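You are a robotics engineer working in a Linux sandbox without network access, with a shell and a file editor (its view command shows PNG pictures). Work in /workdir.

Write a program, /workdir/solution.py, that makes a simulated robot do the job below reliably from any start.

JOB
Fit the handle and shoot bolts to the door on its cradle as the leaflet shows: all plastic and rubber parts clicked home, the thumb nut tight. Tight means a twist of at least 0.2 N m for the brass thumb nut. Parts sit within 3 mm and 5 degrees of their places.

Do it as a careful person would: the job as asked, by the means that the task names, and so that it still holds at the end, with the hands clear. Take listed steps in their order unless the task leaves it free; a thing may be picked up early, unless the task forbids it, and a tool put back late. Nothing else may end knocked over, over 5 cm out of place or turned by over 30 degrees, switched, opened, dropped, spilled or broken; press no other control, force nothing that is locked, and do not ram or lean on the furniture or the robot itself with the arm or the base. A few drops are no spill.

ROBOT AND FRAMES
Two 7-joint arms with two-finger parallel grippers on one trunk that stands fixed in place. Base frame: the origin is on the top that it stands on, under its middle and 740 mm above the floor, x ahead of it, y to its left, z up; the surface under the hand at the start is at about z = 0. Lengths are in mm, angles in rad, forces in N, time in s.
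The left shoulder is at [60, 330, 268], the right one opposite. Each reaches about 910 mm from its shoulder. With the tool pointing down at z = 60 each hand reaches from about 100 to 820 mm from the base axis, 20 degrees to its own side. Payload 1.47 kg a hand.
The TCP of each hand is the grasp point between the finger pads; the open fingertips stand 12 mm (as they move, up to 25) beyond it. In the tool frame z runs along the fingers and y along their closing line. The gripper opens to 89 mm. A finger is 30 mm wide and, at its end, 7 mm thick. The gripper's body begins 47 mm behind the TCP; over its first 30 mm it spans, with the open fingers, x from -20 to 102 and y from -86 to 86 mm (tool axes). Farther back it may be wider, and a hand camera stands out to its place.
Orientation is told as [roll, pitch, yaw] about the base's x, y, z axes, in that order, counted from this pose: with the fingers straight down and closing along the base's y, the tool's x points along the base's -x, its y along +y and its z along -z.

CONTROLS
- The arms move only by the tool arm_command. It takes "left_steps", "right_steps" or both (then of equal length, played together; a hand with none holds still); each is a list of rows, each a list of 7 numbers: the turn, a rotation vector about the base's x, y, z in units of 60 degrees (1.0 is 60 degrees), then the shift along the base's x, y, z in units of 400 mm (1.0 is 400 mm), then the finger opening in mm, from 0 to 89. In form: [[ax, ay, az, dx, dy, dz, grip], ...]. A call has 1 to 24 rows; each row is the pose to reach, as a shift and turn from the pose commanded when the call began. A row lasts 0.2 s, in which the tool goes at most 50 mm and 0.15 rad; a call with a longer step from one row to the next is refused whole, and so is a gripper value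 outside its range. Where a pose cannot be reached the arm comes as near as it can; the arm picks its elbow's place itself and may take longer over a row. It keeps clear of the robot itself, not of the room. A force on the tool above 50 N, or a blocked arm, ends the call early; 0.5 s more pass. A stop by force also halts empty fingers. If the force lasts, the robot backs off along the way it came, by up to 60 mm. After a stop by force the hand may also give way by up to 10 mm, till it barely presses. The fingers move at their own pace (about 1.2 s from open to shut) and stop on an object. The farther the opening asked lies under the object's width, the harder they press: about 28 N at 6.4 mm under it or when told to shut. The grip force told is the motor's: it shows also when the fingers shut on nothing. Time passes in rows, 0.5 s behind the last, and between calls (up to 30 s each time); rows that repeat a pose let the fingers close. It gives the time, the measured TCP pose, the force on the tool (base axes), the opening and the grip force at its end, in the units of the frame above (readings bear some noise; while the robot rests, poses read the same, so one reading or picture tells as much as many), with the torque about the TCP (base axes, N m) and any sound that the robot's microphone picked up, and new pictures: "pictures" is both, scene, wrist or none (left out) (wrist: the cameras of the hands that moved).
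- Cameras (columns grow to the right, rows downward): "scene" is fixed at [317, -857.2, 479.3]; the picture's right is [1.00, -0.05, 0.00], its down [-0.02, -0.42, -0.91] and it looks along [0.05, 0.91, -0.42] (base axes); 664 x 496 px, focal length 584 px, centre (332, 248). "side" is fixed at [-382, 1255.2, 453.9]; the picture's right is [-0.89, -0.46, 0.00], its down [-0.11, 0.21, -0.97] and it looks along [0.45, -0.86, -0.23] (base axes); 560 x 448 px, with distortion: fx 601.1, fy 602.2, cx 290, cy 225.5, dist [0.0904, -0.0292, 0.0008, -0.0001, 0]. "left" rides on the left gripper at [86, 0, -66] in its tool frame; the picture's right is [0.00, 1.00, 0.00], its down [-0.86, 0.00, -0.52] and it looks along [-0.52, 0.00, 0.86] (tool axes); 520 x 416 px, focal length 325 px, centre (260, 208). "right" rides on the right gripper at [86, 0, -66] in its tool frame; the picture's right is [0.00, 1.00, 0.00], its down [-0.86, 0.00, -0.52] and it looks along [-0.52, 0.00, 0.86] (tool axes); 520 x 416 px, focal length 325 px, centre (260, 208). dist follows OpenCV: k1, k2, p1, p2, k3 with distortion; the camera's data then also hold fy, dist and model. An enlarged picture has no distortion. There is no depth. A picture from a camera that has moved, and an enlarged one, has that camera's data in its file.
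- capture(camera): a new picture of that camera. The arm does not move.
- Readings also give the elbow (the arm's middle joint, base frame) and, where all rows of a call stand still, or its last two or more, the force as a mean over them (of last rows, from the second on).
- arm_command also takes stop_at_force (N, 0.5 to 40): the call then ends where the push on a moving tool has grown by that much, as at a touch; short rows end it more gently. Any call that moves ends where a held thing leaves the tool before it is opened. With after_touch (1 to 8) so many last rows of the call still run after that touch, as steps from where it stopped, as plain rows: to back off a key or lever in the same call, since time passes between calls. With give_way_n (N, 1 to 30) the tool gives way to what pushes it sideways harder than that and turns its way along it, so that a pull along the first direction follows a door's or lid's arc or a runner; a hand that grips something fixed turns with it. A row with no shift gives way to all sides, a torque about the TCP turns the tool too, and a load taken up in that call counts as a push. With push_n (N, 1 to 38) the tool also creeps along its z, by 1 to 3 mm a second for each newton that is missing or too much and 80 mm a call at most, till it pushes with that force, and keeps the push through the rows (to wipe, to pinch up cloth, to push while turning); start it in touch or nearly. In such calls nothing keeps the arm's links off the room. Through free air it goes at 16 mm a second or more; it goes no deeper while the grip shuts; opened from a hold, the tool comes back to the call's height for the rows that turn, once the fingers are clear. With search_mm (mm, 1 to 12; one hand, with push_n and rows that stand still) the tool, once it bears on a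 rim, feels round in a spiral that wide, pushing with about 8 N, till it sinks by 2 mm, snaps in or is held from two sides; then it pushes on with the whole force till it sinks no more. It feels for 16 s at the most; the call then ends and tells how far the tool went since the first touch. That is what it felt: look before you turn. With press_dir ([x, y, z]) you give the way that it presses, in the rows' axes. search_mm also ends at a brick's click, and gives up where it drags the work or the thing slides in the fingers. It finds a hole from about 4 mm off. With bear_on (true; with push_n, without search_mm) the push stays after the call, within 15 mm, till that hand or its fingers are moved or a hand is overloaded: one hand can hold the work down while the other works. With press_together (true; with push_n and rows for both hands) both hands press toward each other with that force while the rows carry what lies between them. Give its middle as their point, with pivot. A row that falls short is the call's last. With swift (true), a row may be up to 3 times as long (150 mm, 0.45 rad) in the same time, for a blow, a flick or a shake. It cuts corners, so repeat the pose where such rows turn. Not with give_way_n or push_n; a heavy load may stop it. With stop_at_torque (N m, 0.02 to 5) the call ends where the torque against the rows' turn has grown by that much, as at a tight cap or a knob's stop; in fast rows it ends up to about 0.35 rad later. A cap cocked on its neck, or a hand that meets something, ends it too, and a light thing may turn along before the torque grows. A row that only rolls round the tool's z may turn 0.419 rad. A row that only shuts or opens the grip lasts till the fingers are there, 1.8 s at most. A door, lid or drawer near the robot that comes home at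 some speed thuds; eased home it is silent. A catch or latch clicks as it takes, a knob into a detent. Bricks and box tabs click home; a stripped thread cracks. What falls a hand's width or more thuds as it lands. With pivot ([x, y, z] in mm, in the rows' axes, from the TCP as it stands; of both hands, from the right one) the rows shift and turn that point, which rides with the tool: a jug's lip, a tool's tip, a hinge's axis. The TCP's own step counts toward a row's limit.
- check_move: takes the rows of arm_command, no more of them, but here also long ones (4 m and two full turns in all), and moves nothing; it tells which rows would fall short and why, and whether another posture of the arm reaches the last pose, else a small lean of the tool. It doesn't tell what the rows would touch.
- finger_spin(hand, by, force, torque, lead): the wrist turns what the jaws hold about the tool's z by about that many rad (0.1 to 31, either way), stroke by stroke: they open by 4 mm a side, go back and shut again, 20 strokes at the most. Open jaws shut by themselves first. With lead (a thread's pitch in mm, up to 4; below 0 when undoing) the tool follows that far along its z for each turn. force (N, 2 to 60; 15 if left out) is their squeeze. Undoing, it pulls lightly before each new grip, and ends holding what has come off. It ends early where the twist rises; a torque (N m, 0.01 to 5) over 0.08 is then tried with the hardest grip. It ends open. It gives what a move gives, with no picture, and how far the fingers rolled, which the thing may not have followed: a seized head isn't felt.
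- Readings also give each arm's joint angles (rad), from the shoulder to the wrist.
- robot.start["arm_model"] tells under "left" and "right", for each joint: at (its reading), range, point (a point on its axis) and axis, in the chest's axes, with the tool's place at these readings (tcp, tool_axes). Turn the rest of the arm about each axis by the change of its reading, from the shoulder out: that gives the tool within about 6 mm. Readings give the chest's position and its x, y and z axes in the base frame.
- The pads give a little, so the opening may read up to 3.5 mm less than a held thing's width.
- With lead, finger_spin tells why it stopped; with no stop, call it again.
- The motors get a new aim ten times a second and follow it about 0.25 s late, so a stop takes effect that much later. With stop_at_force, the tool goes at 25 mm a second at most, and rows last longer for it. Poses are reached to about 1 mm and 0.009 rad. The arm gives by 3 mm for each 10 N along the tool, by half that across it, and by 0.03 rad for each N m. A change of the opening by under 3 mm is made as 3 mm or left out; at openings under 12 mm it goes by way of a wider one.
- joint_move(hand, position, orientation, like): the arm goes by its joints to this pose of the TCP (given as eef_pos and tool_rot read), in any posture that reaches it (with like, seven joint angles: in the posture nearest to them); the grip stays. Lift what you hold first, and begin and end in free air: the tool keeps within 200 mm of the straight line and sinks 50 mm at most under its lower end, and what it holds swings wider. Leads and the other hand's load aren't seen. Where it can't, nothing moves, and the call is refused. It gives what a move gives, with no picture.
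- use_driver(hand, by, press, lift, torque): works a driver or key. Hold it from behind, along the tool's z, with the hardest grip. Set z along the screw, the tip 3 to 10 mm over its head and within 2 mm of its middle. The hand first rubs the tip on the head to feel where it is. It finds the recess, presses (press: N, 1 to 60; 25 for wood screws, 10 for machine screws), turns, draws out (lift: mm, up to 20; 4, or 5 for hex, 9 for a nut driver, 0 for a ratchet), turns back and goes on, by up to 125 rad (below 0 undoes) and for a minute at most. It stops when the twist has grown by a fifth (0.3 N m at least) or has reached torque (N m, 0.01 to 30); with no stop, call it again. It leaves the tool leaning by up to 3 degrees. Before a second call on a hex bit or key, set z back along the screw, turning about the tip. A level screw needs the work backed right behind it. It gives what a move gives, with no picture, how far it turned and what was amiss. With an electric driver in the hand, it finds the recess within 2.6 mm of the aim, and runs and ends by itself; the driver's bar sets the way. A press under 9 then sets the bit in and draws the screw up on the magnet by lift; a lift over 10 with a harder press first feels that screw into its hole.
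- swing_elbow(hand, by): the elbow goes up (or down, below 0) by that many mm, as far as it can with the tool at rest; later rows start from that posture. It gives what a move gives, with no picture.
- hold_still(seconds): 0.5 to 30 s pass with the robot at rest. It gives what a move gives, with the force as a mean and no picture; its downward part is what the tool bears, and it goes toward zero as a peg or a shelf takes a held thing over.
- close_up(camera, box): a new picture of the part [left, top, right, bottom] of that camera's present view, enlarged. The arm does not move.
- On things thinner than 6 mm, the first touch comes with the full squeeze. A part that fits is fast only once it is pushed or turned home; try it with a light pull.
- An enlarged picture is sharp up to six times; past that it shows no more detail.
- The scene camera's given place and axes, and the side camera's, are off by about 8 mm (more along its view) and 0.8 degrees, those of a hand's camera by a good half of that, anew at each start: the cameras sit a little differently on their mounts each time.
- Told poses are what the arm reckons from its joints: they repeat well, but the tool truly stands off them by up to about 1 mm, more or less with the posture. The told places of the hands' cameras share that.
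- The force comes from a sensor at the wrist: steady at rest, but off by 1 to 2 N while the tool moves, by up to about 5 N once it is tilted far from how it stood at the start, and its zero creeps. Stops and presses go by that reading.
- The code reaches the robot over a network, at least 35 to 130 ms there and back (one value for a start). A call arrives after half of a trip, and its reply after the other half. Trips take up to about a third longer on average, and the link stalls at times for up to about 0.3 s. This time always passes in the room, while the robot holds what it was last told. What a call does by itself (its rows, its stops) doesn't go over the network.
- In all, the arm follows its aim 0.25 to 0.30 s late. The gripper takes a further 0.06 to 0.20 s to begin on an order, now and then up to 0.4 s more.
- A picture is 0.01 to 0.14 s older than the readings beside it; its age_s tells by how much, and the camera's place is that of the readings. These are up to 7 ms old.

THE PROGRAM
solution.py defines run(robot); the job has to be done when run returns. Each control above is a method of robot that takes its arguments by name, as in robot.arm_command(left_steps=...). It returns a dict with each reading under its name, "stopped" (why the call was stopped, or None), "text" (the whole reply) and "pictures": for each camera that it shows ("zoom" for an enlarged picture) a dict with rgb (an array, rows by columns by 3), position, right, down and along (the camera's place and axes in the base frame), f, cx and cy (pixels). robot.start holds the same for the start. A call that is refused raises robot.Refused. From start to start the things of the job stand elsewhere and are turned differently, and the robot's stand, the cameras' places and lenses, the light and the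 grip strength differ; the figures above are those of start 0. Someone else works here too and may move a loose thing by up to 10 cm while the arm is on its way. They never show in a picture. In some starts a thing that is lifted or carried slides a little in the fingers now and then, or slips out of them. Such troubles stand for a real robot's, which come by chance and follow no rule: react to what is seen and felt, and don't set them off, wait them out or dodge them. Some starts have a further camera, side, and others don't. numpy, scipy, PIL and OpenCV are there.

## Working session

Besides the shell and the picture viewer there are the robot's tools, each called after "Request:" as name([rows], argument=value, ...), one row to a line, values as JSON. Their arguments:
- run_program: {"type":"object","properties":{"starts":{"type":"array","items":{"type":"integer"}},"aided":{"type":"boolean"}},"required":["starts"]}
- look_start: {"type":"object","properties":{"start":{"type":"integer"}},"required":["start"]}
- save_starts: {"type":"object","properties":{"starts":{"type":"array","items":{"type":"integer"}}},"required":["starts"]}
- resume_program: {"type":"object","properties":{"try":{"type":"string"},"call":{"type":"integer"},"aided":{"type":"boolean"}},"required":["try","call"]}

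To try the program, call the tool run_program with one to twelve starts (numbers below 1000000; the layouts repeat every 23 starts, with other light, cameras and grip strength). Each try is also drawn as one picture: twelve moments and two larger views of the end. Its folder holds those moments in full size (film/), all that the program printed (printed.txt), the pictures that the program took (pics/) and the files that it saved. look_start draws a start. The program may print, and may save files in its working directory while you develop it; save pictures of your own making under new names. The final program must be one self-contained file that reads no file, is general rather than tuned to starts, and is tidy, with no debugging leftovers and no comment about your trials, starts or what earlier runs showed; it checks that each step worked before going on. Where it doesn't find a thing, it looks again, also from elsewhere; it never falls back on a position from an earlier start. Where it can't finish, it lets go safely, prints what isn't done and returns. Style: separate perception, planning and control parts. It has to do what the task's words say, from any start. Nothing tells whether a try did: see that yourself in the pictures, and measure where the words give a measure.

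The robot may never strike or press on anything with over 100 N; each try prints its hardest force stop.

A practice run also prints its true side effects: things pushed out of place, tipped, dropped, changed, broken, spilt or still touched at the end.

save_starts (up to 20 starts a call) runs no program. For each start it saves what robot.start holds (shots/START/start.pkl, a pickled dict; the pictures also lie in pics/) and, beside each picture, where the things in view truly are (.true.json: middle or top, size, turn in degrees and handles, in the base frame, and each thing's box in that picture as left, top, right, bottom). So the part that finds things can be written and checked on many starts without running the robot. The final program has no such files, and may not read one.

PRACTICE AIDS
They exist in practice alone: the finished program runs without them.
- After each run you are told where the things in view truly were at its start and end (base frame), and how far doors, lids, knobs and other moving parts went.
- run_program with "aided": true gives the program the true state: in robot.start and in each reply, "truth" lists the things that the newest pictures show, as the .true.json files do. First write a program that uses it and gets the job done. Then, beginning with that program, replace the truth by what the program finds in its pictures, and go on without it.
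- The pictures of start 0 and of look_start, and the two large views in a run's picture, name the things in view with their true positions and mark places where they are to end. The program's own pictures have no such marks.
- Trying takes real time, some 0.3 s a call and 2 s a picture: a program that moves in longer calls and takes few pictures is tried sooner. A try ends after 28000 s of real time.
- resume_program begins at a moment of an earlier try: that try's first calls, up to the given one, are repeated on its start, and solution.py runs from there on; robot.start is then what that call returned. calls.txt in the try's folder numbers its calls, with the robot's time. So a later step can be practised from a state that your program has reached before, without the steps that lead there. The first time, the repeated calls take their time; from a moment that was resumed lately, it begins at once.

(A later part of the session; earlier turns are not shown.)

```bash
cd /workdir && cat dev/sum.sh dev/v.py dev/show.py dev/trace.py dev/wb.py dev/rp.py dev/ed.py; bash dev/sum.sh 048 77 78 80
```

```text
#!/bin/bash
# sum.sh RUN starts: troubles only
r=$1; shift
for s in "$@"; do echo "== $s snaps $(grep -c "'snap'" /workdir/runs/$(printf %03d $r)_start$s/out.txt) searches $(grep -c search_mm /workdir/runs/$(printf %03d $r)_start$s/out.txt)"; python /workdir/dev/v.py $r $s 0 9999 0 | sed "s|'head pan, tilt': \[[^]]*\],* *||; s| {}||" | grep -v "STOP [0-9]* ([a-z]* hand): F *$\|< journey\|heard': 'snap'}\|done:\|< calibrate\|mount\|< try_twist\|finge\b\|search_mm\|joint_move REFUSED\|< placement\|== recover\|All steps\|left the tool *$" | cut -c1-150 | uniq -f1 -c | sed 's/^ *1 //'; done
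"""v.py RUN START [from_t] [to_t] [level]: compact log. level 0: events only, 1: + fits, 2: all"""
import sys,re,glob
run,start=int(sys.argv[1]),sys.argv[2]
t0=float(sys.argv[3]) if len(sys.argv)>3 else 0; t1=float(sys.argv[4]) if len(sys.argv)>4 else 1e9
lv=int(sys.argv[5]) if len(sys.argv)>5 else 0
t=0
for l in open(glob.glob('/workdir/runs/%03d_start%s/out.txt'%(run,start))[0]):
    l=l.rstrip()
    m=re.match(r'#\d+ t([\d.]+)',l)
    if m: t=float(m.group(1))
    if not t0<=t<=t1: continue
    l=re.sub(r",? ?'stops so far': '[^']*'",'',l).replace(' {}','')
    l=re.sub(r",? ?'hardest press of[^']*': '[^']*'",'',l).replace(' {}','').replace("'stop_at_force'",'saf').replace("'press_dir': [0, 0, -1], ",'').replace('it sank and bears again, or is held from two sides','sank').replace('bolt guide','guide'); l=re.sub(r'<bound method.*','',l); l=re.sub(r'(f\d+)_\w+',r'\1',l)
    if l.startswith('#'):
        odd='REFUSED' in l or 'heard' in l or re.search(r'g[\d.]+/\d+ +[a-zA-Z]{2}',l) and not re.search(r'STOP \d+ \(\w+ hand\): F *$',l)
        if lv>=2 or odd or lv==1 and ('STOP' in l or 'push_n' in l): print(l[:260])
    elif l.startswith('  >') or l.startswith('  seat'):
        if lv>=1: print(re.sub(r'^(  > \w+) \[.*?\] =',r'\1',l)[:200])
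    elif l.startswith('  scan'):
        if lv>=1: print(l[:900].replace('bolt guide','guide').replace('shoot bolt','bolt').replace(', ',','))
    elif l.startswith('  < route') or l.startswith('  < journey') or l.startswith('  < placement'):
        print(re.sub(r' -> \[.*?\]','',l,count=1)[:230])
    elif l.startswith('==') or l.startswith('  <'):
        if re.match(r'== (pick|place|lower|seat_under)',l) or re.match(r'  < \w+ True',l) or l.startswith('  < seat_under') : continue
        if lv>=1 or l.startswith('  <') and 'touch' not in l or re.match('== (recover|make_room)',l): print('%.0f'%t,l[:120])
    elif l.strip(): print('%.0f'%t,l[:250])
"""show.py RUN START n n n ...: sheet of overlay frames -> /tmp/a.png"""
from PIL import Image
import glob,sys
run,start=int(sys.argv[1]),sys.argv[2]
ims=[Image.open(glob.glob('/workdir/runs/%03d_start%s/f%03d_*'%(run,start,int(k)))[0]).resize((416,333)) for k in sys.argv[3:]]
c=min(len(ims),3 if len(ims)!=4 else 2); r=-(-len(ims)//c)
s=Image.new('RGB',(416*c,333*r))
for k,i in enumerate(ims): s.paste(i,((k%c)*416,(k//c)*333))
s.save('/tmp/a.png')
VERBOSE=True
def _fmt(v):
    if isinstance(v,Fit): return 'Fit(%s s%.2f n%d)'%(_fmt(v.pose),v.score,v.seen)
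    if isinstance(v,Grip): return 'Grip(%s %s w%.0f/%.0f room%.1f hold%s -> %s)'%(v.hand.name[0],_fmt(v.tool),v.width,v.opening,v.room,apply(inverse(v.part)@v.tool,fingertip(v.width)*Z).round(1).tolist(),_fmt(v.part))
    if isinstance(v,np.ndarray) and v.shape==(4,4): return '[%.1f %.1f %.1f y%.1f t%.1f]'%(*v[:3,3],np.degrees(yaw_of(v)),np.degrees(angle(v[:3,2],Z)))
    if isinstance(v,np.ndarray): return str(v.round(1).tolist())
    if isinstance(v,Thing): return '%s@%s'%(v.kind.name if v.kind else 'thing',_fmt(v.pose))
    if isinstance(v,(Kind,Hand)): return v.name
    if isinstance(v,float): return '%.2f'%v
    if isinstance(v,Berth): return 'B'+_fmt(v.pose)
    if isinstance(v,(tuple,list)): return '('+' '.join(_fmt(x) for x in v[:4])+')'
    if isinstance(v,(View,Solids,Shape,Planner,dict)): return '.'
    return str(v)
_depth=[0]; _pics=[0]
def _draw(view,shape,T,others,tag):
    im=np.clip(view.rgb,0,255).astype(np.uint8).copy()
    P,t=edges_in_sight(shape,T,view,others)
    for u in view.project(P): cv2.circle(im,tuple(int(v) for v in u*16),10,(0,255,0),-1,cv2.LINE_AA,4)
    _pics[0]+=1; name='f%03d_%s'%(_pics[0],tag); cv2.imwrite(name+'.jpg',im[...,::-1]); return name
def _wrapf(name,getargs):
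    f=globals()[name]
    def g(*a,**k):
        _depth[0]+=1
        try: r=f(*a,**k)
        finally: _depth[0]-=1
        if _depth[0]==0 or name=='fit' and _depth[0]==100:
            shape,T,views,others=getargs(*a,**k); tag=''
            if isinstance(r,Fit):
                tag=' '.join(_draw(v,shape,r.pose,others,name) for v in views[:2])
                kinds=[q for q in KINDS if q.shape is shape]
                if kinds: tag+=' share '+_fmt([outline_share(kinds[0],r.pose,v,others) for v in views[:2]])+' misfit %.1f'%kinds[0].misfit(r.pose,T)
            print('  >',name,_fmt(T),'=',_fmt(r),tag)
        return r
    globals()[name]=g
_wrapf('fit',lambda shape,T,views,slack,reaches=None,others=None,frame=None:(shape,T,views,others))
_wrapf('best_fit',lambda shape,poses,views,slack,reaches,others=None:(shape,poses[0] if poses else np.eye(4),views,others))
_wrapf('pose_from_one',lambda kind,hint,view,others:(kind.shape,hint,[view],others))
_wrapf('pose_from_two',lambda kind,hints,views,others:(kind.shape,hints[0],views,others))
_wrapf('pose_in_hand',lambda kind,T,tool,view:(kind.shape,T,[view],None))
_wrapf('find_door',lambda view,c,a,b:(DOOR,at(*c),[view],None))
def _wrapm(cls,name,quiet=False,after=None):
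    f=getattr(cls,name)
    def g(self,*a,**k):
        t=_tm.process_time()
        if not quiet: print('==',name,*map(_fmt,a))
        _depth[0]+=quiet
        try: r=f(self,*a,**k)
        finally: _depth[0]-=quiet
        if r is not None and not quiet or name in('journey','placement','touch','shove'): print('  <',name,_fmt(r),'%.1fs'%(_tm.process_time()-t))
        if after: after(self,_tm.process_time()-t)
        return r
    setattr(cls,name,g)
def _show(b,t): print('  scan %.1fs:'%t,'; '.join('%s%s %.2f %s t%.0f'%('' if p in b.loose() else '?',p.kind.name,p.score,p.middle.round().astype(int).tolist(),np.degrees(angle(p.pose[:3,2],Z))) for p in b.things if p.kind and p.loose))
_wrapm(Bench,'scan',True,_show)
for _n in('journey','placement','touch','shove'): _wrapm(Planner,_n,True)
for _n in('calibrate','inspect','pick','place','recover','make_room','shove','lower'): _wrapm(Worker,_n)
for _n in('fit_parts','seat_under','press','tighten','try_twist','carry_door','clear_cradle'): _wrapm(Fitter,_n)
_mc=mount_correction
def mount_correction(s):
    r=_mc(s); print('  mount',np.degrees(turn_vector(r[0][:3,:3])),r[0][:3,3],_fmt(r[1]),'spread %.2f'%r[2]); return r
_sas=seat_as_seen
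def seat_as_seen(seat,*a):
    _depth[0]+=1
    try: r=_sas(seat,*a)
    finally: _depth[0]-=1
    fit(a[0].shape,shifted(a[0].pose,(r-seat)[:3,3]),a[1],(0.002,0.002,0.02,.3,.3,0.3),(1,.4),a[2]); print('  seat shift',(r-seat)[:3,3]); return r
from lib import *
import re
def doorpose(run,s):
    for l in open('/workdir/runs/%03d_start%d/out.txt'%(run,s)):
        m=re.match(r'  < calibrate \[(\S+) (\S+) \S+ y(\S+)',l)
        if m: return at(float(m[1]),float(m[2]),0,np.radians(float(m[3])))
def head(run,s,n):
    f=open('/workdir/runs/%03d_start%d/log.pkl'%(run,s),'rb'); return [pickle.load(f) for _ in range(n)]
if __name__=='__main__':
 for s in (66,67,68,76,77,78,79,80,81,82,83,84):
    D=doorpose(48,s); P=apply(D,grid((25,0,2),12,150,6.)); Q=apply(D,grid((100,0,0),10,150,10.)); res={}
    for n,kw,r in head(48,s,75):
        if n=='close_up':
            v=View(unpack(r)['pictures']['zoom'],kw['camera']); ok=v.covers(P)
            if ok.mean()>.5: res.setdefault(kw['camera'],[]).append(np.r_[np.median(v.colours(P[ok]),axis=0),np.median(v.rgb.reshape(-1,3),axis=0)])
    for c in res:
        a=np.array(res[c]); t=tones(a[:,:3]); print(s,c[0],np.median(a[:,:3],axis=0).round(),'rg',t[:6,0],'gb',t[:6,1],'L',a[:6,:3].mean(1).round(),'scene',np.median(tones(a[:,3:]),axis=0)[:2])
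"""replay of a run with its own solution.py; load(run,start) -> (namespace, go)"""
import glob,io,contextlib,sys
import lib
def load(run,start):
    d=glob.glob('/workdir/runs/%03d_start%s'%(run,start))[0]
    text=open(d+'/solution.py').read(); text=text[:text.index('\nVERBOSE=True')]
    ns={'__name__':'replayed'}; exec(compile(text,'old','exec'),ns)
    rp=lib.Replay(lib.readlog(run,start)); ns['RP']=rp
    def go():
        try: ns['run'](rp)
        except rp.End as e: print('END',e)
    return ns,go
def sub(f,a,b):
    import glob
    f=glob.glob('/workdir/src/%s*'%f)[0] if f[0].isdigit() else '/workdir/'+f
    s=open(f).read(); assert s.count(a)==1,(f,a[:80],s.count(a)); open(f,'w').write(s.replace(a,b))
def between(f,a,b,new):
    import glob
    f=glob.glob('/workdir/src/%s*'%f)[0]
    s=open(f).read(); assert s.count(a)==1,(f,a,s.count(a)); i=s.index(a); j=s.index(b,i) if b else len(s); open(f,'w').write(s[:i]+new+s[j:])
== 77 snaps  searches 
158   < inspect False 2.1s
165   < inspect False 2.3s
173   < inspect False 2.4s
181   < inspect False 2.5s
      2 235   < inspect False 2.2s
359 the right arm was stopped: stopped (right hand): the held thing left the tool; the commanded pose is now the measured one
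363   < inspect False 4.3s
#290 t426.0 arm_c  r 238.9,-237.3,242.0 0.188,-0.033,2.986 F-0.1,0.3,0.3 g0.0/23 STOP 17 (right hand): the held thing left the tool {'the right upper 
436 the fingers don't hold the shoot bolt as they should
443   < inspect False 6.9s
503 the left arm was stopped: row 14 (row 14: the arm would meet the other arm; short by 5.0 mm and 0.035 rad)
611   < inspect False 9.2s
678   < inspect False 8.5s
697 == make_room shoot bolt@[238.9 -376.6 71.3 y89.3 t1.6] (B[280.0 -374.9 70.2 y-90.7 t0.0])
711 == make_room shoot bolt@[238.9 -376.5 71.0 y89.2 t2.1] (B[280.0 -374.9 70.2 y-90.7 t0.0])
711   < shove (right [235.9 -250.8 104.1 y-0.8 t159.9] [20.0, -0.3, 0.0] True) 0.6s
738 == make_room shoot bolt@[240.0 -376.0 71.2 y89.4 t3.7] (B[280.0 -374.9 70.2 y-90.7 t0.0])
738   < shove (right [240.8 -318.0 102.5 y89.4 t159.9] [20.0, -0.2, 0.0] True) 0.6s
764 == make_room shoot bolt@[240.6 -376.0 71.3 y89.5 t1.5] (B[280.0 -374.9 70.2 y-90.7 t0.0])
764   < shove (right [241.7 -250.3 102.4 y89.5 t167.4] [0.4, 40.0, 0.0] True) 3.0s
794 == make_room shoot bolt@[239.7 -372.9 71.6 y89.3 t3.2] (B[280.0 -374.9 70.2 y-90.7 t0.0])
794   < shove (right [238.5 -280.4 102.8 y89.3 t167.4] [0.5, 40.0, 0.0] True) 3.0s
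824 == make_room shoot bolt@[239.7 -372.5 71.4 y89.4 t3.7] (B[280.0 -374.9 70.2 y-90.7 t0.0])
824   < shove (right [233.9 -279.9 104.7 y-0.6 t159.9] [20.0, -0.2, 0.0] True) 0.6s
850 == make_room shoot bolt@[240.4 -372.5 71.5 y89.5 t1.8] (B[280.0 -374.9 70.2 y-90.7 t0.0])
850   < shove None 0.3s
850   < shove False 0.3s
850 no way was found to take the shoot bolt
917 == make_room shoot bolt@[353.1 -247.0 6.9 y-90.5 t14.2] (B[280.0 -374.9 70.2 y-90.7 t0.0])
930   < inspect False 7.3s
1000   < inspect False 8.2s
1017 == make_room shoot bolt@[240.0 -372.8 71.7 y89.5 t3.8] (B[280.0 -374.9 70.2 y-90.7 t0.0])
1031 == make_room shoot bolt@[240.6 -372.7 71.4 y89.4 t2.1] (B[280.0 -374.9 70.2 y-90.7 t0.0])
1031   < shove (right [234.6 -280.2 104.5 y-0.6 t159.9] [20.0, -0.2, 0.0] True) 0.6s
1057 == make_room shoot bolt@[240.6 -372.5 71.3 y89.5 t1.9] (B[280.0 -374.9 70.2 y-90.7 t0.0])
1057   < shove (right [234.5 -280.0 104.4 y-0.5 t159.9] [20.0, -0.2, 0.0] True) 0.6s
1084 == make_room shoot bolt@[240.4 -372.3 71.4 y89.5 t1.9] (B[280.0 -374.9 70.2 y-90.7 t0.0])
1084   < shove (right [234.3 -279.8 104.5 y-0.5 t159.9] [20.0, -0.2, 0.0] True) 0.6s
1109 == make_room shoot bolt@[240.5 -372.5 70.8 y89.5 t1.7] (B[280.0 -374.9 70.2 y-90.7 t0.0])
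1109   < shove (right [242.4 -259.4 101.8 y89.5 t159.9] [20.0, -0.2, 0.0] True) 0.5s
1134 == make_room shoot bolt@[240.6 -372.4 71.5 y89.5 t1.6] (B[280.0 -374.9 70.2 y-90.7 t0.0])
1134   < shove (right [234.4 -279.8 104.6 y-0.5 t159.9] [20.0, -0.2, 0.0] True) 0.6s
1160 == make_room shoot bolt@[240.6 -372.2 71.5 y89.5 t0.7] (B[280.0 -374.9 70.2 y-90.7 t0.0])
1160   < shove None 0.2s
1160   < shove False 0.3s
1160 no way was found to take the shoot bolt
1227   < inspect False 7.3s
1244 == make_room shoot bolt@[349.1 -471.0 12.0 y89.6 t0.0] (B[280.0 -374.9 70.2 y-90.7 t0.0])
1251   < inspect False 7.4s
1277 the shoot bolt is not where it was seen
1286   < inspect False 7.6s
1304   < inspect False 7.8s
1355 == make_room shoot bolt@[242.7 -371.3 70.8 y90.1 t1.1] (B[280.0 -374.9 70.2 y-90.7 t0.0])
1378 == make_room shoot bolt@[240.7 -372.9 71.7 y89.6 t0.8] (B[280.0 -374.9 70.2 y-90.7 t0.0])
1378   < shove None 0.3s
1378   < shove False 0.3s
1378 no way was found to take the shoot bolt
1393 == make_room shoot bolt@[240.3 -372.6 71.3 y89.5 t2.0] (B[280.0 -374.9 70.2 y-90.7 t0.0])
1393   < shove (right [241.5 -307.7 104.6 y-90.5 t156.5] [20.0, -0.2, 0.0] True) 0.6s
1419 == make_room shoot bolt@[240.4 -372.8 70.9 y89.5 t0.2] (B[280.0 -374.9 70.2 y-90.7 t0.0])
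1419   < shove (right [241.6 -247.4 101.8 y-0.5 t167.4] [20.0, -0.2, 0.0] True) 0.6s
1446 == make_room shoot bolt@[240.7 -373.1 71.2 y89.5 t2.0] (B[280.0 -374.9 70.2 y-90.7 t0.0])
1446   < shove (right [234.6 -280.5 104.4 y-0.5 t159.9] [20.0, -0.2, 0.0] True) 0.6s
1471 == make_room shoot bolt@[240.4 -372.6 71.6 y89.5 t2.8] (B[280.0 -374.9 70.2 y-90.7 t0.0])
1471   < shove None 0.2s
1471   < shove False 0.3s
1471 no way was found to take the shoot bolt
1484   < inspect False 7.5s
1571 == make_room shoot bolt@[196.5 -365.9 12.3 y133.2 t4.4] (B[280.0 -374.9 70.2 y-90.7 t0.0])
1583 == make_room shoot bolt@[196.3 -365.0 13.2 y133.8 t4.7] (B[280.0 -374.9 70.2 y-90.7 t0.0])
1583   < shove (right [56.9 -204.5 29.4 y43.8 t142.2] [13.8, -14.4, 0.0] False) 0.7s
1603 == make_room shoot bolt@[199.8 -370.1 12.4 y133.8 t4.6] (B[280.0 -374.9 70.2 y-90.7 t0.0])
1603   < shove (left [59.8 -210.1 29.5 y43.8 t142.2] [13.8, -14.4, 0.0] False) 0.5s
1641 == make_room shoot bolt@[204.9 -374.8 11.5 y134.7 t4.6] (B[280.0 -374.9 70.2 y-90.7 t0.0])
1641   < shove None 0.3s
1641   < shove False 0.4s
1641 no way was found to take the shoot bolt
1651 == make_room shoot bolt@[204.5 -375.0 11.5 y134.8 t4.6] (B[280.0 -374.9 70.2 y-90.7 t0.0])
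1651   < shove None 0.4s
1651   < shove False 0.4s
1651 no way was found to take the shoot bolt
1718   < inspect False 7.3s
1734 == make_room shoot bolt@[239.9 -372.6 70.9 y89.5 t2.3] (B[280.0 -374.9 70.2 y-90.7 t0.0])
1748 == make_room shoot bolt@[240.3 -372.7 71.3 y89.4 t3.7] (B[280.0 -374.9 70.2 y-90.7 t0.0])
1748   < shove (right [234.5 -280.2 104.6 y-0.6 t159.9] [20.0, -0.2, 0.0] True) 0.5s
1775 == make_room shoot bolt@[240.5 -372.2 71.5 y89.5 t1.3] (B[280.0 -374.9 70.2 y-90.7 t0.0])
1775   < shove (right [234.4 -279.7 104.6 y-0.5 t159.9] [20.0, -0.2, 0.0] True) 0.6s
1800 == make_room shoot bolt@[240.4 -372.4 71.3 y89.4 t1.4] (B[280.0 -374.9 70.2 y-90.7 t0.0])
1800   < shove (right [241.5 -307.6 104.6 y-90.6 t156.5] [20.0, -0.2, 0.0] True) 0.5s
1824 == make_room shoot bolt@[240.9 -372.7 71.6 y89.6 t0.8] (B[280.0 -374.9 70.2 y-90.7 t0.0])
1824   < shove None 0.2s
1824   < shove False 0.3s
1824 no way was found to take the shoot bolt
1837   < inspect False 7.2s
1920 == make_room shoot bolt@[58.4 -226.9 -0.1 y-43.3 t0.4] (B[280.0 -374.9 70.2 y-90.7 t0.0])
1927   < inspect False 6.1s
1946 == make_room shoot bolt@[240.2 -372.5 71.2 y89.5 t3.2] (B[280.0 -374.9 70.2 y-90.7 t0.0])
1960 == make_room shoot bolt@[240.4 -372.8 71.0 y89.5 t2.9] (B[280.0 -374.9 70.2 y-90.7 t0.0])
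1960   < shove (right [234.4 -280.2 104.2 y-0.5 t159.9] [20.0, -0.2, 0.0] True) 0.6s
1986 == make_room shoot bolt@[240.4 -372.6 70.4 y89.4 t2.6] (B[280.0 -374.9 70.2 y-90.7 t0.0])
1986   < shove (right [234.5 -280.0 103.6 y-0.6 t159.9] [20.0, -0.2, 0.0] True) 0.6s
2011 == make_room shoot bolt@[240.2 -372.8 71.1 y89.5 t3.4] (B[280.0 -374.9 70.2 y-90.7 t0.0])
2011   < shove (right [234.3 -280.3 104.4 y-0.5 t159.9] [20.0, -0.2, 0.0] True) 0.6s
2036 == make_room shoot bolt@[240.7 -372.6 71.5 y89.5 t0.9] (B[280.0 -374.9 70.2 y-90.7 t0.0])
2036   < shove (right [234.9 -246.8 103.8 y-0.5 t167.4] [0.3, 40.0, 0.0] True) 2.6s
2065 == make_room shoot bolt@[240.0 -372.8 71.1 y89.6 t1.0] (B[280.0 -374.9 70.2 y-90.7 t0.0])
2065   < shove (right [236.3 -247.1 104.1 y-0.4 t159.9] [20.0, -0.2, 0.0] True) 0.6s
2080 fitting a shoot bolt failed again and again
2085 NOT DONE: put the shoot bolts on their pins; click the clips home; click the guides home; put the washer on; tighten the thumb nut; click the buf
== 78 snaps  searches 
177 == make_room guide@[149.1 -233.3 7.0 y-133.4 t90.2] ()
182 == make_room guide@[149.4 -233.3 7.0 y-133.0 t90.0] ()
182   < shove (right [165.2 -256.4 34.9 y30.0 t148.2] [-20.0, 34.6, 0.0] False) 2.7s
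370 the fingers did not shut on the shoot bolt as they should
488 the right arm was stopped: stopped (right hand): the held thing left the tool; the commanded pose is now the measured one
492   < inspect False 3.6s
526 the fingers did not shut on the clip as they should
548 the clip is not where it was seen
576 the fingers did not shut on the clip as they should
581 == make_room clip@[303.4 -327.0 20.9 y102.4 t89.8] (B[279.3 -73.9 74.0 y0.0 t0.0])
581   < shove (right [279.0 -312.5 43.2 y-120.0 t167.4] [17.3, -10.0, 0.0] False) 4.0s
613   < inspect False 3.4s
659 the fingers did not shut on the clip as they should
666   < inspect False 3.4s
      2 711 the fingers did not shut on the clip as they should
735 == make_room clip@[298.6 -322.4 8.4 y-167.6 t25.5] (B[279.3 -73.9 74.0 y0.0 t0.0])
735   < shove None 1.2s
735   < shove False 1.2s
762 == make_room clip@[298.6 -322.4 8.4 y-167.6 t25.5] (B[279.3 -73.9 74.0 y0.0 t0.0])
762   < shove None 1.2s
762   < shove False 1.2s
762 no way was found to take the clip
772   < inspect False 3.5s
991 no clip was found
1000 NOT DONE: click the clips home; click the guides home; put the washer on; tighten the thumb nut; click the buffers home
== 80 snaps  searches 
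#347 t571.7 arm_c {'push_n': 25, 'give_way_n': 2} r 282.9,-73.4,107.9 0.0,-0.009,-2.356 F-0.2,-0.8,25.0 g0.0/22  {'heard': 'snap, pop'}
#349 t574.7 arm_c  r 283.5,-72.9,108.3 -0.002,-0.04,-2.352 F-0.5,1.2,5.2 g0.0/22  {'heard': 'pop'}
      3 576   < press False 0.2s
      3 826   < lower False 0.1s
934 the guide did not go into its place
      3 1003   < lower False 0.1s
1112 the guide did not go into its place
      3 1348   < lower False 0.1s
1461 the guide did not go into its place
      3 1527   < lower False 0.1s
1635 the guide did not go into its place
1712   < lower False 0.1s
1740   < press False 0.1s
1745   < inspect False 7.2s
1804   < inspect False 3.1s
1886 the fingers met something on their way to the guide
1891   < inspect False 6.8s
1934 the fingers met something on their way to the guide
1940   < inspect False 6.1s
1978 the fingers met something on their way to the guide
1984 == make_room guide@[279.4 -121.3 46.8 y-29.3 t40.1] (B[280.4 -214.2 70.2 y-0.0 t0.0])
1984   < shove None 1.2s
1984   < shove False 1.2s
1984 no way was found to take the guide
2023 the fingers met something on their way to the guide
2028 == make_room guide@[279.4 -113.0 66.8 y-12.9 t179.8] (B[280.4 -214.2 70.2 y-0.0 t0.0])
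2028   < shove (left [279.4 -113.0 100.0 y15.0 t180.0] [19.3, 5.2, 0.0] True) 3.6s
2065   < inspect False 7.6s
2080 == make_room guide@[241.3 -5.4 70.8 y-179.4 t4.3] (B[280.4 -214.2 70.2 y-0.0 t0.0])
2086 == make_room guide@[241.3 -5.2 70.8 y-179.4 t4.4] (B[280.4 -214.2 70.2 y-0.0 t0.0])
2086   < shove None 1.2s
2086   < shove False 1.2s
2086 no way was found to take the guide
2094 == make_room guide@[241.1 -5.0 70.8 y-179.5 t4.5] (B[280.4 -214.2 70.2 y-0.0 t0.0])
2094   < shove None 1.3s
2094   < shove False 1.3s
2094 no way was found to take the guide
2102 == make_room guide@[241.5 -6.1 69.9 y-179.4 t8.6] (B[280.4 -214.2 70.2 y-0.0 t0.0])
2102   < shove None 1.2s
2102   < shove False 1.3s
2102 no way was found to take the guide
2111 == make_room guide@[241.1 -5.8 69.9 y-179.4 t8.2] (B[280.4 -214.2 70.2 y-0.0 t0.0])
2111   < shove None 1.3s
2111   < shove False 1.3s
2111 no way was found to take the guide
2139 the fingers met something on their way to the guide
2144   < inspect False 6.6s
2190 the fingers met something on their way to the guide
2196   < inspect False 6.3s
      3 2225 the fingers met something on their way to the guide
2291 == make_room guide@[279.1 -113.5 66.8 y-13.0 t179.6] (B[280.4 -214.2 70.2 y-0.0 t0.0])
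2291   < shove (left [279.1 -113.6 100.0 y15.0 t180.0] [19.3, 5.2, 0.0] True) 3.4s
2328 == make_room guide@[284.8 -113.3 46.1 y-19.6 t24.8] (B[280.4 -214.2 70.2 y-0.0 t0.0])
2328   < shove None 1.2s
2328   < shove False 1.2s
2328 no way was found to take the guide
      3 2362 the fingers met something on their way to the guide
2434 == make_room guide@[278.7 -113.4 66.8 y-13.6 t179.8] (B[280.4 -214.2 70.2 y-0.0 t0.0])
2434   < shove (right [278.6 -113.4 100.0 y-75.0 t180.0] [19.3, 5.2, 0.0] True) 3.7s
#1231 t2461.8 arm_c {saf: 14} r 290.5,-111.1,94.8 0.005,-0.002,1.834 F-0.6,0.7,0.5 g0.0/22 STOP 7 (right hand): F {'heard': 'pop, thud'}
2819 the thumb nut resists 0.30 N m, -0.1 mm above its seatdev/sum.sh: line 4: printf: 048: invalid octal number
grep: /workdir/runs/004_start77/out.txt: No such file or directory
dev/sum.sh: line 4: printf: 048: invalid octal number
grep: /workdir/runs/004_start77/out.txt: No such file or directory
dev/sum.sh: line 4: printf: 048: invalid octal number
grep: /workdir/runs/004_start78/out.txt: No such file or directory
dev/sum.sh: line 4: printf: 048: invalid octal number
grep: /workdir/runs/004_start78/out.txt: No such file or directory
dev/sum.sh: line 4: printf: 048: invalid octal number
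grep: /workdir/runs/004_start80/out.txt: No such file or directory
dev/sum.sh: line 4: printf: 048: invalid octal number
grep: /workdir/runs/004_start80/out.txt: No such file or directory
```

```bash
cd /workdir && sed -n 150,328p src/20_shapes.py
```

```text
        s.cylinder(3, 4, 15.5, x, 0, "sides", 12).cone(3, 15.5, 2, 16.5, x, 0, "top sides", 12)
    return s


def bolt_shape():
    s = Shape(3.0).prism(BOLT_OUTLINE, 0, 3.8)
    s.spacing = 0.6
    return s.circle(3.35, 3.8).circle(3.35, 0)


def bolt_ends_shape():
    """The shoot bolt, with only those edges that tell its ends apart."""
    s = Shape(0.6).prism(BOLT_OUTLINE, 0, 3.8, "")
    for z, k in itertools.product((0, 3.8), (0, 2, 3, 4)):
        s.line((*BOLT_OUTLINE[k - 1], z), (*BOLT_OUTLINE[k], z))
    return s.circle(3.35, 3.8).circle(3.35, 0)


def clip_shape():
    return Shape(0.7).cylinder(7, 0, CLIP_WALL).cone(7, CLIP_WALL, 4.5, 11.6, edges="").circle(3, 0)


def guide_shape():
    s = Shape(1.0).box(-18.8, 18.8, -6.8, 6.8, 4.5, 12.8, "top sides")
    s.line((-7, -6.8, 4.5), (7, -6.8, 4.5)).line((-7, 6.8, 4.5), (7, 6.8, 4.5))
    for k in (-1, 1):
        s.box(6.9 * k, 19 * k, -7, 7, 0, 4.5, "foot sides")
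        s.cylinder(2.5, -6, 0, 13 * k, 0, "sides", 12).cone(1.5, -7, 2.5, -6, 13 * k, 0, "foot sides", 12)
    return s


def washer_shape():
    return Shape(0.8).cylinder(11, 0.3, 2.7).circle(3.4, 2.7).circle(3.4, 0.3)


def nut_shape():
    return Shape(1.0).cylinder(12.4, 3.3, 12.6).circle(3.25, 12.6).cylinder(7, 0, 3.3, edges="foot").circle(3.25, 0)


def buffer_shape():
    s = Shape(0.8).cylinder(7.95, 0, 15).cone(7.95, 15, 5.95, 17, edges="top sides")
    return s.cylinder(3.5, -5.7, 0, edges="sides").cone(2.55, -7, 3.5, -5.7, edges="foot sides")


Pinch = namedtuple("Pinch", "middle axis width half_length half_height up cost", defaults=[Z, 0.0])
Pinch.__doc__ = "Two opposite faces that the fingers can close on."
Colour = namedtuple("Colour", "contrast low high")
Colour.__doc__ = "How a part stands out from its ground, and its range, in redness, yellowness and lightness."

RED = Colour((1.3, 0, 0), (0.42, -0.3, -2), (2, 0.7, 2))
BLUE = Colour((-1, -1, 0), (-2, -2, -2), (-0.08, -0.22, 2))
BRASS = Colour((-1.8, 1.8, 0), (-0.15, 0.36, -2), (0.42, 2, 2))
BLACK = Colour((-0.5, -0.5, -1), (-0.2, -0.25, -3), (0.22, 0.22, -0.1))
PALE = Colour((-1.3, -1.3, 0.9), (-0.15, -0.2, -0.45), (0.17, 0.2, 3))
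DARK = Colour((0, 0, 0), (-0.3, -0.35, -3), (0.1, 0.1, 1))


class Kind:
    """A sort of part. folds tells how often it repeats about its z (0 if it is round).

    rests lists how it can lie, the usual way first: the direction that then points down,
    in degrees from its -z and round its z. leans lists slants from which it drops onto its foot.
    """

    def __init__(self, name, count, shape, colour, folds, rests, pinches, reversible=False, leans=()):
        self.name, self.count, self.shape, self.colour = name, count, shape, colour
        self.folds, self.pinches = folds, pinches
        corners = shape.solids.corners
        self.middle = (corners.min(axis=0) + corners.max(axis=0)) / 2
        self.radius = float(np.linalg.norm(corners - self.middle, axis=1).max())
        self.tolerance = 2.3 + 0.02 * self.radius  # how well the pictures tell the place of its far ends
        self.rests, self.leans = ([self.lying(*np.radians(way)) for way in ways] for ways in (rests, leans))
        self.twins = [at(yaw=2 * PI * k / (folds or 24)) for k in range(folds or 24)]
        self.faces = [np.eye(4)] + reversible * [pose(turn(PI * X), 2 * self.middle[2] * Z)]

    def lying(self, tilt, azimuth):
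        """The pose of the part on a level ground, with its middle over the origin."""
        down = (np.sin(tilt) * np.cos(azimuth), np.sin(tilt) * np.sin(azimuth), -np.cos(tilt))
        return self.grounded(align(down, -Z))

    def grounded(self, R):
        """The same for a part that is turned by R."""
        return pose(R, -np.r_[(R @ self.middle)[:2], (self.shape.solids.corners @ R[2]).min()])

    def settled(self, T):
        """The pose that the part comes to when it is let go on the ground at T."""
        if not any(abs(T[2, 2] - lean[2, 2]) < 0.02 for lean in self.leans):
            return T
        ground = apply(T, self.shape.solids.corners)[:, 2].min()
        return shifted(self.grounded(align(T[:3, 2], Z) @ T[:3, :3]), np.r_[apply(T, self.middle)[:2], ground])

    def spun(self, T, step):
        """A pose, turned about the vertical through the origin in every way that looks different."""
        folds = self.folds if abs(T[2, 2]) > 0.999 else 1
        return [at(yaw=a) @ T for a in np.arange(0, 2 * PI / folds - 1e-6, step)] if folds else [T]

    def twin(self, T, like):
        """Of the poses that come to the same as T, the one turned most like another."""
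        twins = [T @ face @ twin for face in self.faces for twin in self.twins]
        T = max(twins, key=lambda twin: (twin[:3, :3] * like[:3, :3]).sum())
        return T if self.folds else pose(align(like[:3, 2], T[:3, 2]) @ like[:3, :3], T[:3, 3])

    def misfit(self, T, seat):
        """How far any point of the part is from its place."""
        corners = self.shape.solids.corners
        return float(np.linalg.norm(apply(self.twin(T, seat), corners) - apply(seat, corners), axis=1).max())


HANDLE = Kind("handle", 1, handle_shape(), PALE, 1, [(0, 0), (78, 90), (78, -90), (82, 180), (135, 0)],
              [Pinch((0, 0, 60), X, 8, 4, 8), Pinch((0, 0, 60), Y, 8, 4, 8, cost=1.5),
               Pinch((32, 0, 4.75), Z, 9.5, 8, 6, Y, 5.0)])
BUSH = Kind("bush", 1, bush_shape(), PALE, 0, [(0, 0), (90, 90), (53, 90), (180, 90)],
            [Pinch((0, 0, 4), X, 26, 0, 3.7), Pinch((0, 0, 1.35), Z, 12.7, 6, 6, X)])
CRANK = Kind("crank", 1, crank_shape(), BRASS, 2, [(0, 0), (108, 90), (110, 0), (180, 0)],
             [Pinch((0, 0, 10), Y, 18, 9, 6), Pinch((0, 0, 2), Y, 26, 10, 2), Pinch((0, 0, 2), X, 54, 7, 2),
              Pinch((0, 0, 9.7), X, 46, 0, 5.7)], leans=[(38, 90), (38, 0)])
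BOLT = Kind("shoot bolt", 2, bolt_shape(), DARK, 1, [(0, 0)],
            [Pinch((62, 0, 1.9), turn(a * X) @ Y, 12, 5, 1.9, turn(a * X) @ Z) for a in (0, 0.14, -0.14)]
            + [Pinch((x, 0, 1.9), Y, 12, 5, 1.9, cost=8 + x / 50) for x in (28, 100, 130, 165)], True)
CLIP = Kind("clip", 2, clip_shape(), RED, 0, [(0, 0), (90, 90), (180, 90)],
            [Pinch((0, 0, 5), X, 14, 0, 4.8), Pinch((0, 0, 5.8), Z, 11.6, 4, 4, X)])
GUIDE = Kind("bolt guide", 4, guide_shape(), BLUE, 2, [(90, 90), (180, 0), (0, 0), (90, 0), (50, 90)],
             [Pinch((0, 0, 8.6), Y, 13.8, 12, 4.2), Pinch((0, 0, 6.4), X, 38, 6.8, 6.4),
              Pinch((13, 0, 2.9), Z, 19.8, 3, 2, Y)])
WASHER = Kind("washer", 1, washer_shape(), PALE, 0, [(0, 0)], [Pinch((0, 0, 1.5), X, 22, 0, 1.2)], True)
NUT = Kind("thumb nut", 1, nut_shape(), BRASS, 0, [(0, 0), (90, 90), (180, 90)],
           [Pinch((0, 0, 8), X, 24.8, 0, 4.6), Pinch((0, 0, 6.3), Z, 12.6, 5, 5, X)])
BUFFER = Kind("buffer", 2, buffer_shape(), BLACK, 0, [(90, 90), (180, 90), (0, 0), (50, 90), (135, 90)],
              [Pinch((0, 0, 7.5), X, 16, 0, 7.5), Pinch((0, 0, -3), X, 7, 0, 2.8), Pinch((0, 0, 5), Z, 24, 3, 3, X)])
SMALL_KINDS = [CRANK, GUIDE, CLIP, NUT, BUSH, WASHER, BUFFER]
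LONG_KINDS = [HANDLE, BOLT]
THIN_KINDS = [WASHER, BOLT]
KINDS = SMALL_KINDS + LONG_KINDS
DOOR, CRADLE, BOARD, BOLT_ENDS = door_shape(), cradle_shape(), board_shape(), bolt_ends_shape()
RACK, STOCKED_RACK, LEAFLET, OTHER_KIT = rack_shape(), stocked_rack_shape(), leaflet_shape(), other_kit_shape()
TRUNK_PLATE = Shape().box(0, 76, -28, 28, 85, 120).solids  # the fingers can reach under it


def fingertip(gap):
    """How far the fingertips stand beyond the TCP at this opening."""
    return np.sqrt(55.0 ** 2 - (gap / 2 - 9) ** 2) - 29.3


def finger_boxes(gap, sweep=0.0):
    """The fingers, then their links, as boxes in the tool frame; sweep adds what opening them covers."""
    tip, boxes = fingertip(gap), []
    for half_width, y0, y1, z0, z1 in ((13, 0, 7, -1.1, 0), (15, 0, 7, -3, -1.1), (16, 0, 7, -39, -3),
                                       (8, 7, 13.5, -40, -9), (15, 2, 19, -66, -39), (7, 19, 35, -70, -47),
                                       (7, 35, 51, -84, -60)):
        for k in (-1, 1):
            sides = sorted((k * (gap / 2 + y0), k * (gap / 2 + y1 + sweep / 2)))
            boxes.append((-half_width, half_width, *sides, tip + z0, tip + z1))
    return boxes


HAND_BOXES = [(-21, 31, -50, 50, -80, -47), (-37, 37, -50, 50, -160, -80), (-52, -37, -17, 17, -122, -80),
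              (73, 95, -13, 13, -92, -65), (95, 110, -13, 13, -98, -76), (37, 73, -5, 5, -122, -92),
              (-45, 45, -50, 50, -260, -160)]


def box_probes(boxes, spacing):
    """Points along the edges of boxes in the tool frame, and on the faces that go first."""
    probes = []
    for limits in boxes:
        axes = [np.linspace(low, high, int(np.ceil((high - low) / spacing)) + 1)
                for low, high in zip(limits[::2], limits[1::2])]
        points = np.stack(np.meshgrid(*axes), axis=-1).reshape(-1, 3)
        outermost = (points == limits[::2]) | (points == limits[1::2])
        probes.append(points[(outermost.sum(axis=1) > 1) | (points[:, 2] == limits[5])])
    return np.vstack(probes)


def finger_solids(gap):
    s = Shape()
    for limits in finger_boxes(gap):
        s.box(*limits, edges="")
    return s.solids
```

```bash
cd /workdir; python dev/v.py 48 80 420 680 1 | sed "s|'head pan, tilt': \[[^]]*\],* *||; s| {}||" | cut -c1-190 | head -90
```

```text
  > pose_in_hand Fit([242.4 -74.6 106.0 y90.3 t0.1] s0.72 n101) f097 share (0.84) misfit 1.2
  > fit Fit([260.5 -74.1 66.0 y-179.9 t0.2] s0.72 n215) f098 share (0.81) misfit 0.1
  seat shift [-0.75 -0.04  0.  ]
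  > fit Fit([274.8 -74.4 51.8 y-0.1 t0.0] s0.46 n157) f099
  seat shift [-0.61 -0.2   0.  ]
  > fit Fit([240.5 -74.2 70.2 y89.8 t0.1] s0.71 n215) f100 share (0.80) misfit 1.4
429 == inspect shoot bolt@[240.5 -74.2 70.2 y89.8 t0.1]
  > pose_from_one Fit([241.0 -74.1 70.2 y89.7 t0.1] s0.65 n239) f101 share (0.81) misfit 0.7
  > pose_from_two Fit([240.5 -74.4 71.2 y89.8 t6.7] s0.64 n469) f102 f103 share (0.78 0.77) misfit 1.8
  > fit Fit([260.9 -74.1 66.0 y180.0 t0.2] s0.66 n722) f104 f105 share (0.72 0.69) misfit 0.2
  seat shift [-0.22 -0.05  0.  ]
  > fit Fit([275.9 -74.5 52.0 y-0.1 t0.0] s0.72 n772) f106 f107
  seat shift [ 0.46 -0.24  0.  ]
438 == fit_parts shoot bolt (B[281.2 -74.0 70.2 y-90.2 t0.0])
438 == inspect shoot bolt@[91.2 229.5 17.0 y-0.6 t0.0]
  > pose_from_one Fit([91.9 229.1 16.9 y0.1 t0.2] s0.73 n248) f108 share (1.00) misfit 2.2
  < journey (11.08 Grip(l [151.8 225.7 44.0 y-177.3 t160.2] w12/28 room6.3 hold[51.9, -0.2, 3.1]) Grip(l [277.3 -133.7 101.4 y92.4 t160.3] w12/21 room0.9 hold[51.9, -0.2, 3.1] -> [281.2 -74.
  > fit Fit([92.4 228.8 16.9 y-0.1 t0.3] s0.68 n211) f109 share (1.00) misfit 1.4
  > pose_in_hand Fit([280.3 -73.9 107.4 y-89.7 t0.1] s0.57 n129) f110 share (0.87) misfit 1.5
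  > fit Fit([260.3 -75.2 66.0 y179.9 t0.2] s0.74 n199) f111 share (0.73) misfit 0.2
  seat shift [-0.83 -1.25  0.  ]
  > fit Fit([275.2 -75.3 51.8 y-0.0 t0.0] s0.70 n134) f112
  seat shift [-0.29 -1.1   0.  ]
  > fit Fit([281.1 -75.0 70.1 y-89.9 t0.4] s0.69 n200) f113 share (0.98) misfit 1.9
472 == inspect shoot bolt@[281.1 -75.0 70.1 y-89.9 t0.4]
  > pose_from_one Fit([280.6 -74.1 70.0 y-90.0 t0.1] s0.74 n239) f114 share (0.76) misfit 1.7
  > pose_from_two Fit([280.6 -74.2 69.9 y-90.0 t1.9] s0.69 n452) f115 f116 share (0.77 0.93) misfit 0.5
  > fit Fit([260.3 -74.6 66.0 y-179.8 t0.2] s0.62 n684) f117 f118 share (0.64 0.74) misfit 0.1
  seat shift [-0.83 -0.5   0.  ]
  > fit Fit([275.2 -74.7 51.9 y-0.0 t0.0] s0.68 n801) f119 f120
  seat shift [-0.33 -0.45  0.  ]
484 done: put the shoot bolts on their pins
484 == fit_parts clip (B[241.2 -74.1 74.0 y-0.0 t0.0] B[281.2 -74.0 74.0 y-0.0 t0.0]) 
  < journey (3.08 Grip(r [513.5 -479.2 27.6 y-135.0 t179.8] w14/30 room1.9 hold[-0.0, -8.0, 2.0]) Grip(r [233.2 -74.1 104.1 y-0.0 t180.0] w14/23 room4.5 hold[0.0, -8.0, 2.0] -> [241.2 -74.1 
  > fit Fit([507.9 -484.7 -0.0 y135.0 t0.1] s0.90 n153) f121 share (0.89) misfit 0.2
  > pose_in_hand Fit([240.4 -75.9 106.4 y-89.8 t0.1] s0.78 n100) f122 share (0.99) misfit 1.5
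  > fit Fit([259.2 -76.4 66.0 y180.0 t0.2] s0.75 n259) f123 share (0.85) misfit 0.2
  seat shift [-1.91 -2.31  0.  ]
#312 t515.8 arm_c {saf: 3} r 232.1,-75.2,103.6 -0.002,-0.002,3.138 F0.4,0.9,1.3 g13.7/28 STOP 3 (right hand): F
  > fit Fit([239.7 -76.8 75.8 y-90.2 t0.1] s0.92 n153) f124 share (0.86) misfit 0.6
  > fit Fit([259.8 -76.6 66.0 y-179.8 t0.2] s0.81 n174) f125 share (0.95) misfit 0.1
  seat shift [-1.33 -2.61  0.  ]
518 == press clip@[239.7 -76.8 75.8 y-90.2 t0.1] B[239.8 -76.7 74.0 y-0.0 t0.0]
518   < touch (right [235.8 -76.7 110.5 y-0.0 t180.0]) 0.1s
#319 t525.3 arm_c {'push_n': 13, 'give_way_n': 2} r 235.6,-76.0,109.7 -0.009,0.005,3.14 F-0.8,1.2,11.7 g0.0/22
#320 t527.1 arm_c {'push_n': 25, 'give_way_n': 2} r 234.7,-76.0,108.1 -0.012,0.012,3.138 F-0.9,-2.3,25.9 g0.0/22  {'heard': 'snap'}
  < journey (2.10 Grip(r [382.3 230.5 27.6 y45.0 t179.6] w14/30 room1.8 hold[-0.0, 8.0, 2.0]) Grip(r [289.2 -74.0 104.1 y-0.0 t180.0] w14/23 room4.5 hold[0.0, 8.0, 2.0] -> [281.2 -74.0 76.5 
  > fit Fit([377.1 223.4 -0.0 y-45.0 t0.2] s0.89 n153) f126 share (1.00) misfit 1.4
  > pose_in_hand Fit([281.9 -75.6 106.6 y-90.1 t0.1] s0.73 n103) f127 share (0.88) misfit 1.5
  > fit Fit([259.2 -76.7 66.0 y179.9 t0.2] s0.72 n130) f128 share (0.97) misfit 0.3
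  seat shift [-1.98 -2.8   0.  ]
#334 t548.0 arm_c {saf: 3} r 287.4,-74.5,110.1 -0.001,0.0,3.138 F0.9,1.4,1.2 g14.1/28 STOP 3 (right hand): F
#335 t549.4 arm_c {'push_n': 6, 'give_way_n': 1.5} r 288.3,-74.5,109.8 -0.004,0.002,3.138 F0.2,1.2,5.7 g14.1/27
#337 t551.2 arm_c {saf: 3} r 288.4,-74.3,110.2 0.0,0.0,3.138 F0.6,0.7,1.1 g14.1/28 STOP 2 (right hand): F
#338 t559.0 arm_c {'push_n': 8, 'search_mm': 3} r 285.1,-75.8,103.1 0.002,-0.002,3.142 F0.1,0.9,3.2 g14.1/28 STOP 4 (right hand): sank {'the right tool went since the first touch': [-4.1, -2
  > fit Fit([279.4 -76.8 75.7 y-89.9 t0.2] s0.91 n153) f129 share (0.88) misfit 0.3
  > fit Fit([259.5 -76.7 66.0 y179.6 t0.2] s0.61 n218) f130 share (0.69) misfit 0.6
  seat shift [-1.66 -2.92  0.  ]
562 == press clip@[279.4 -76.8 75.7 y-89.9 t0.2] B[279.5 -76.9 74.0 y-0.0 t0.0]
562   < touch (right [282.3 -74.1 110.5 y45.0 t180.0]) 0.1s
#346 t569.9 arm_c {'push_n': 13, 'give_way_n': 2} r 282.9,-73.7,109.6 -0.002,-0.007,-2.356 F-0.4,-0.4,12.3 g0.0/22
#347 t571.7 arm_c {'push_n': 25, 'give_way_n': 2} r 282.9,-73.4,107.9 0.0,-0.009,-2.356 F-0.2,-0.8,25.0 g0.0/22  {'heard': 'snap, pop'}
#348 t573.5 arm_c {'push_n': 37, 'give_way_n': 2} r 283.5,-73.2,107.6 -0.004,-0.019,-2.353 F0.4,0.5,35.6 g0.0/22  {'heard': 'snap'}
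#349 t574.7 arm_c  r 283.5,-72.9,108.3 -0.002,-0.04,-2.352 F-0.5,1.2,5.2 g0.0/22  {'heard': 'pop'}
576   < press False 0.2s
576 == inspect clip@[279.4 -76.8 75.7 y-89.9 t0.2]
  > pose_from_one Fit([280.9 -76.9 75.7 y-89.8 t0.1] s0.86 n116) f131 share (1.00) misfit 1.5
  > fit Fit([260.8 -77.0 65.9 y179.7 t0.2] s0.65 n257) f132 share (0.90) misfit 0.4
  seat shift [-0.34 -3.16  0.  ]
577 == press clip@[280.9 -76.9 75.7 y-89.8 t0.1] B[280.8 -77.1 74.0 y-0.0 t0.0]
577   < touch (right [280.8 -81.1 110.5 y90.0 t180.0]) 0.1s
#355 t583.8 arm_c {'push_n': 13, 'give_way_n': 2} r 281.7,-80.2,108.4 0.001,0.016,-1.578 F0.9,1.3,9.8 g0.0/22
#356 t585.6 arm_c {'push_n': 25, 'give_way_n': 2} r 282.5,-80.1,107.5 0.005,0.023,-1.578 F-2.1,-1.7,25.2 g0.0/22
#357 t587.4 arm_c {'push_n': 37, 'give_way_n': 2} r 283.0,-80.4,107.1 0.004,0.029,-1.576 F-2.1,-2.5,37.6 g0.0/22
591   < press False 0.2s
591 == inspect clip@[280.9 -76.9 75.7 y-89.8 t0.1]
  > pose_from_one Fit([280.9 -76.4 75.7 y-89.8 t0.1] s0.86 n126) f133 share (1.00) misfit 0.5
  > fit Fit([260.8 -76.5 65.9 y179.6 t0.2] s0.71 n261) f134 share (0.78) misfit 0.5
  seat shift [-0.33 -2.66  0.  ]
  < journey (4.17 Grip(r [288.8 -76.4 101.4 y0.2 t179.9] w14/21 room1.8 hold[-0.0, 8.0, -0.0]) Grip(r [289.2 -74.0 102.1 y-0.0 t180.0] w14/23 room2.5 hold[0.0, 8.0, -0.0] -> [281.2 -74.0 76.
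  > fit Fit([280.0 -76.1 75.7 y-89.8 t0.1] s0.91 n153) f135 share (0.89) misfit 1.0
  > pose_in_hand Fit([280.7 -75.7 105.9 y-89.8 t0.4] s0.71 n103) f136 share (0.89) misfit 1.4
  > fit Fit([261.2 -74.0 66.0 y-179.9 t0.2] s0.10 n143) f137 share (0.00) misfit 0.0
  seat shift [0. 0. 0.]
#375 t608.8 arm_c {saf: 3} r 289.8,-72.0,117.3 -0.002,-0.007,3.135 F0.1,0.2,-1.3 g14.1/28 STOP 2 (right hand): F
#376 t610.3 arm_c {'push_n': 6, 'give_way_n': 1.5} r 289.9,-71.9,116.5 -0.002,-0.009,3.136 F0.3,-0.3,4.1 g14.1/28
#378 t612.1 arm_c {saf: 3} r 289.8,-72.1,116.5 -0.002,-0.007,3.135 F0.1,0.6,-1.6 g14.1/28 STOP 2 (right hand): F
#379 t616.7 arm_c {'push_n': 8, 'search_mm': 3} r 290.8,-74.3,106.6 0.007,-0.024,-3.131 F-0.2,-0.1,-1.0 g14.1/28 STOP 4 (right hand): sank {'the right tool went since the first touch': [0.0,
#381 t618.5 arm_c {saf: 3} r 290.9,-74.2,107.0 0.005,-0.025,-3.131 F-0.3,0.5,-0.7 g14.1/28 STOP 2 (right hand): F
#382 t631.6 arm_c {'push_n': 8, 'search_mm': 3} r 290.6,-76.1,101.9 -0.005,-0.035,-3.107 F-0.5,1.1,1.6 g14.1/28 STOP 4 (right hand): sank {'the right tool went since the first touch': [-0.6,
```

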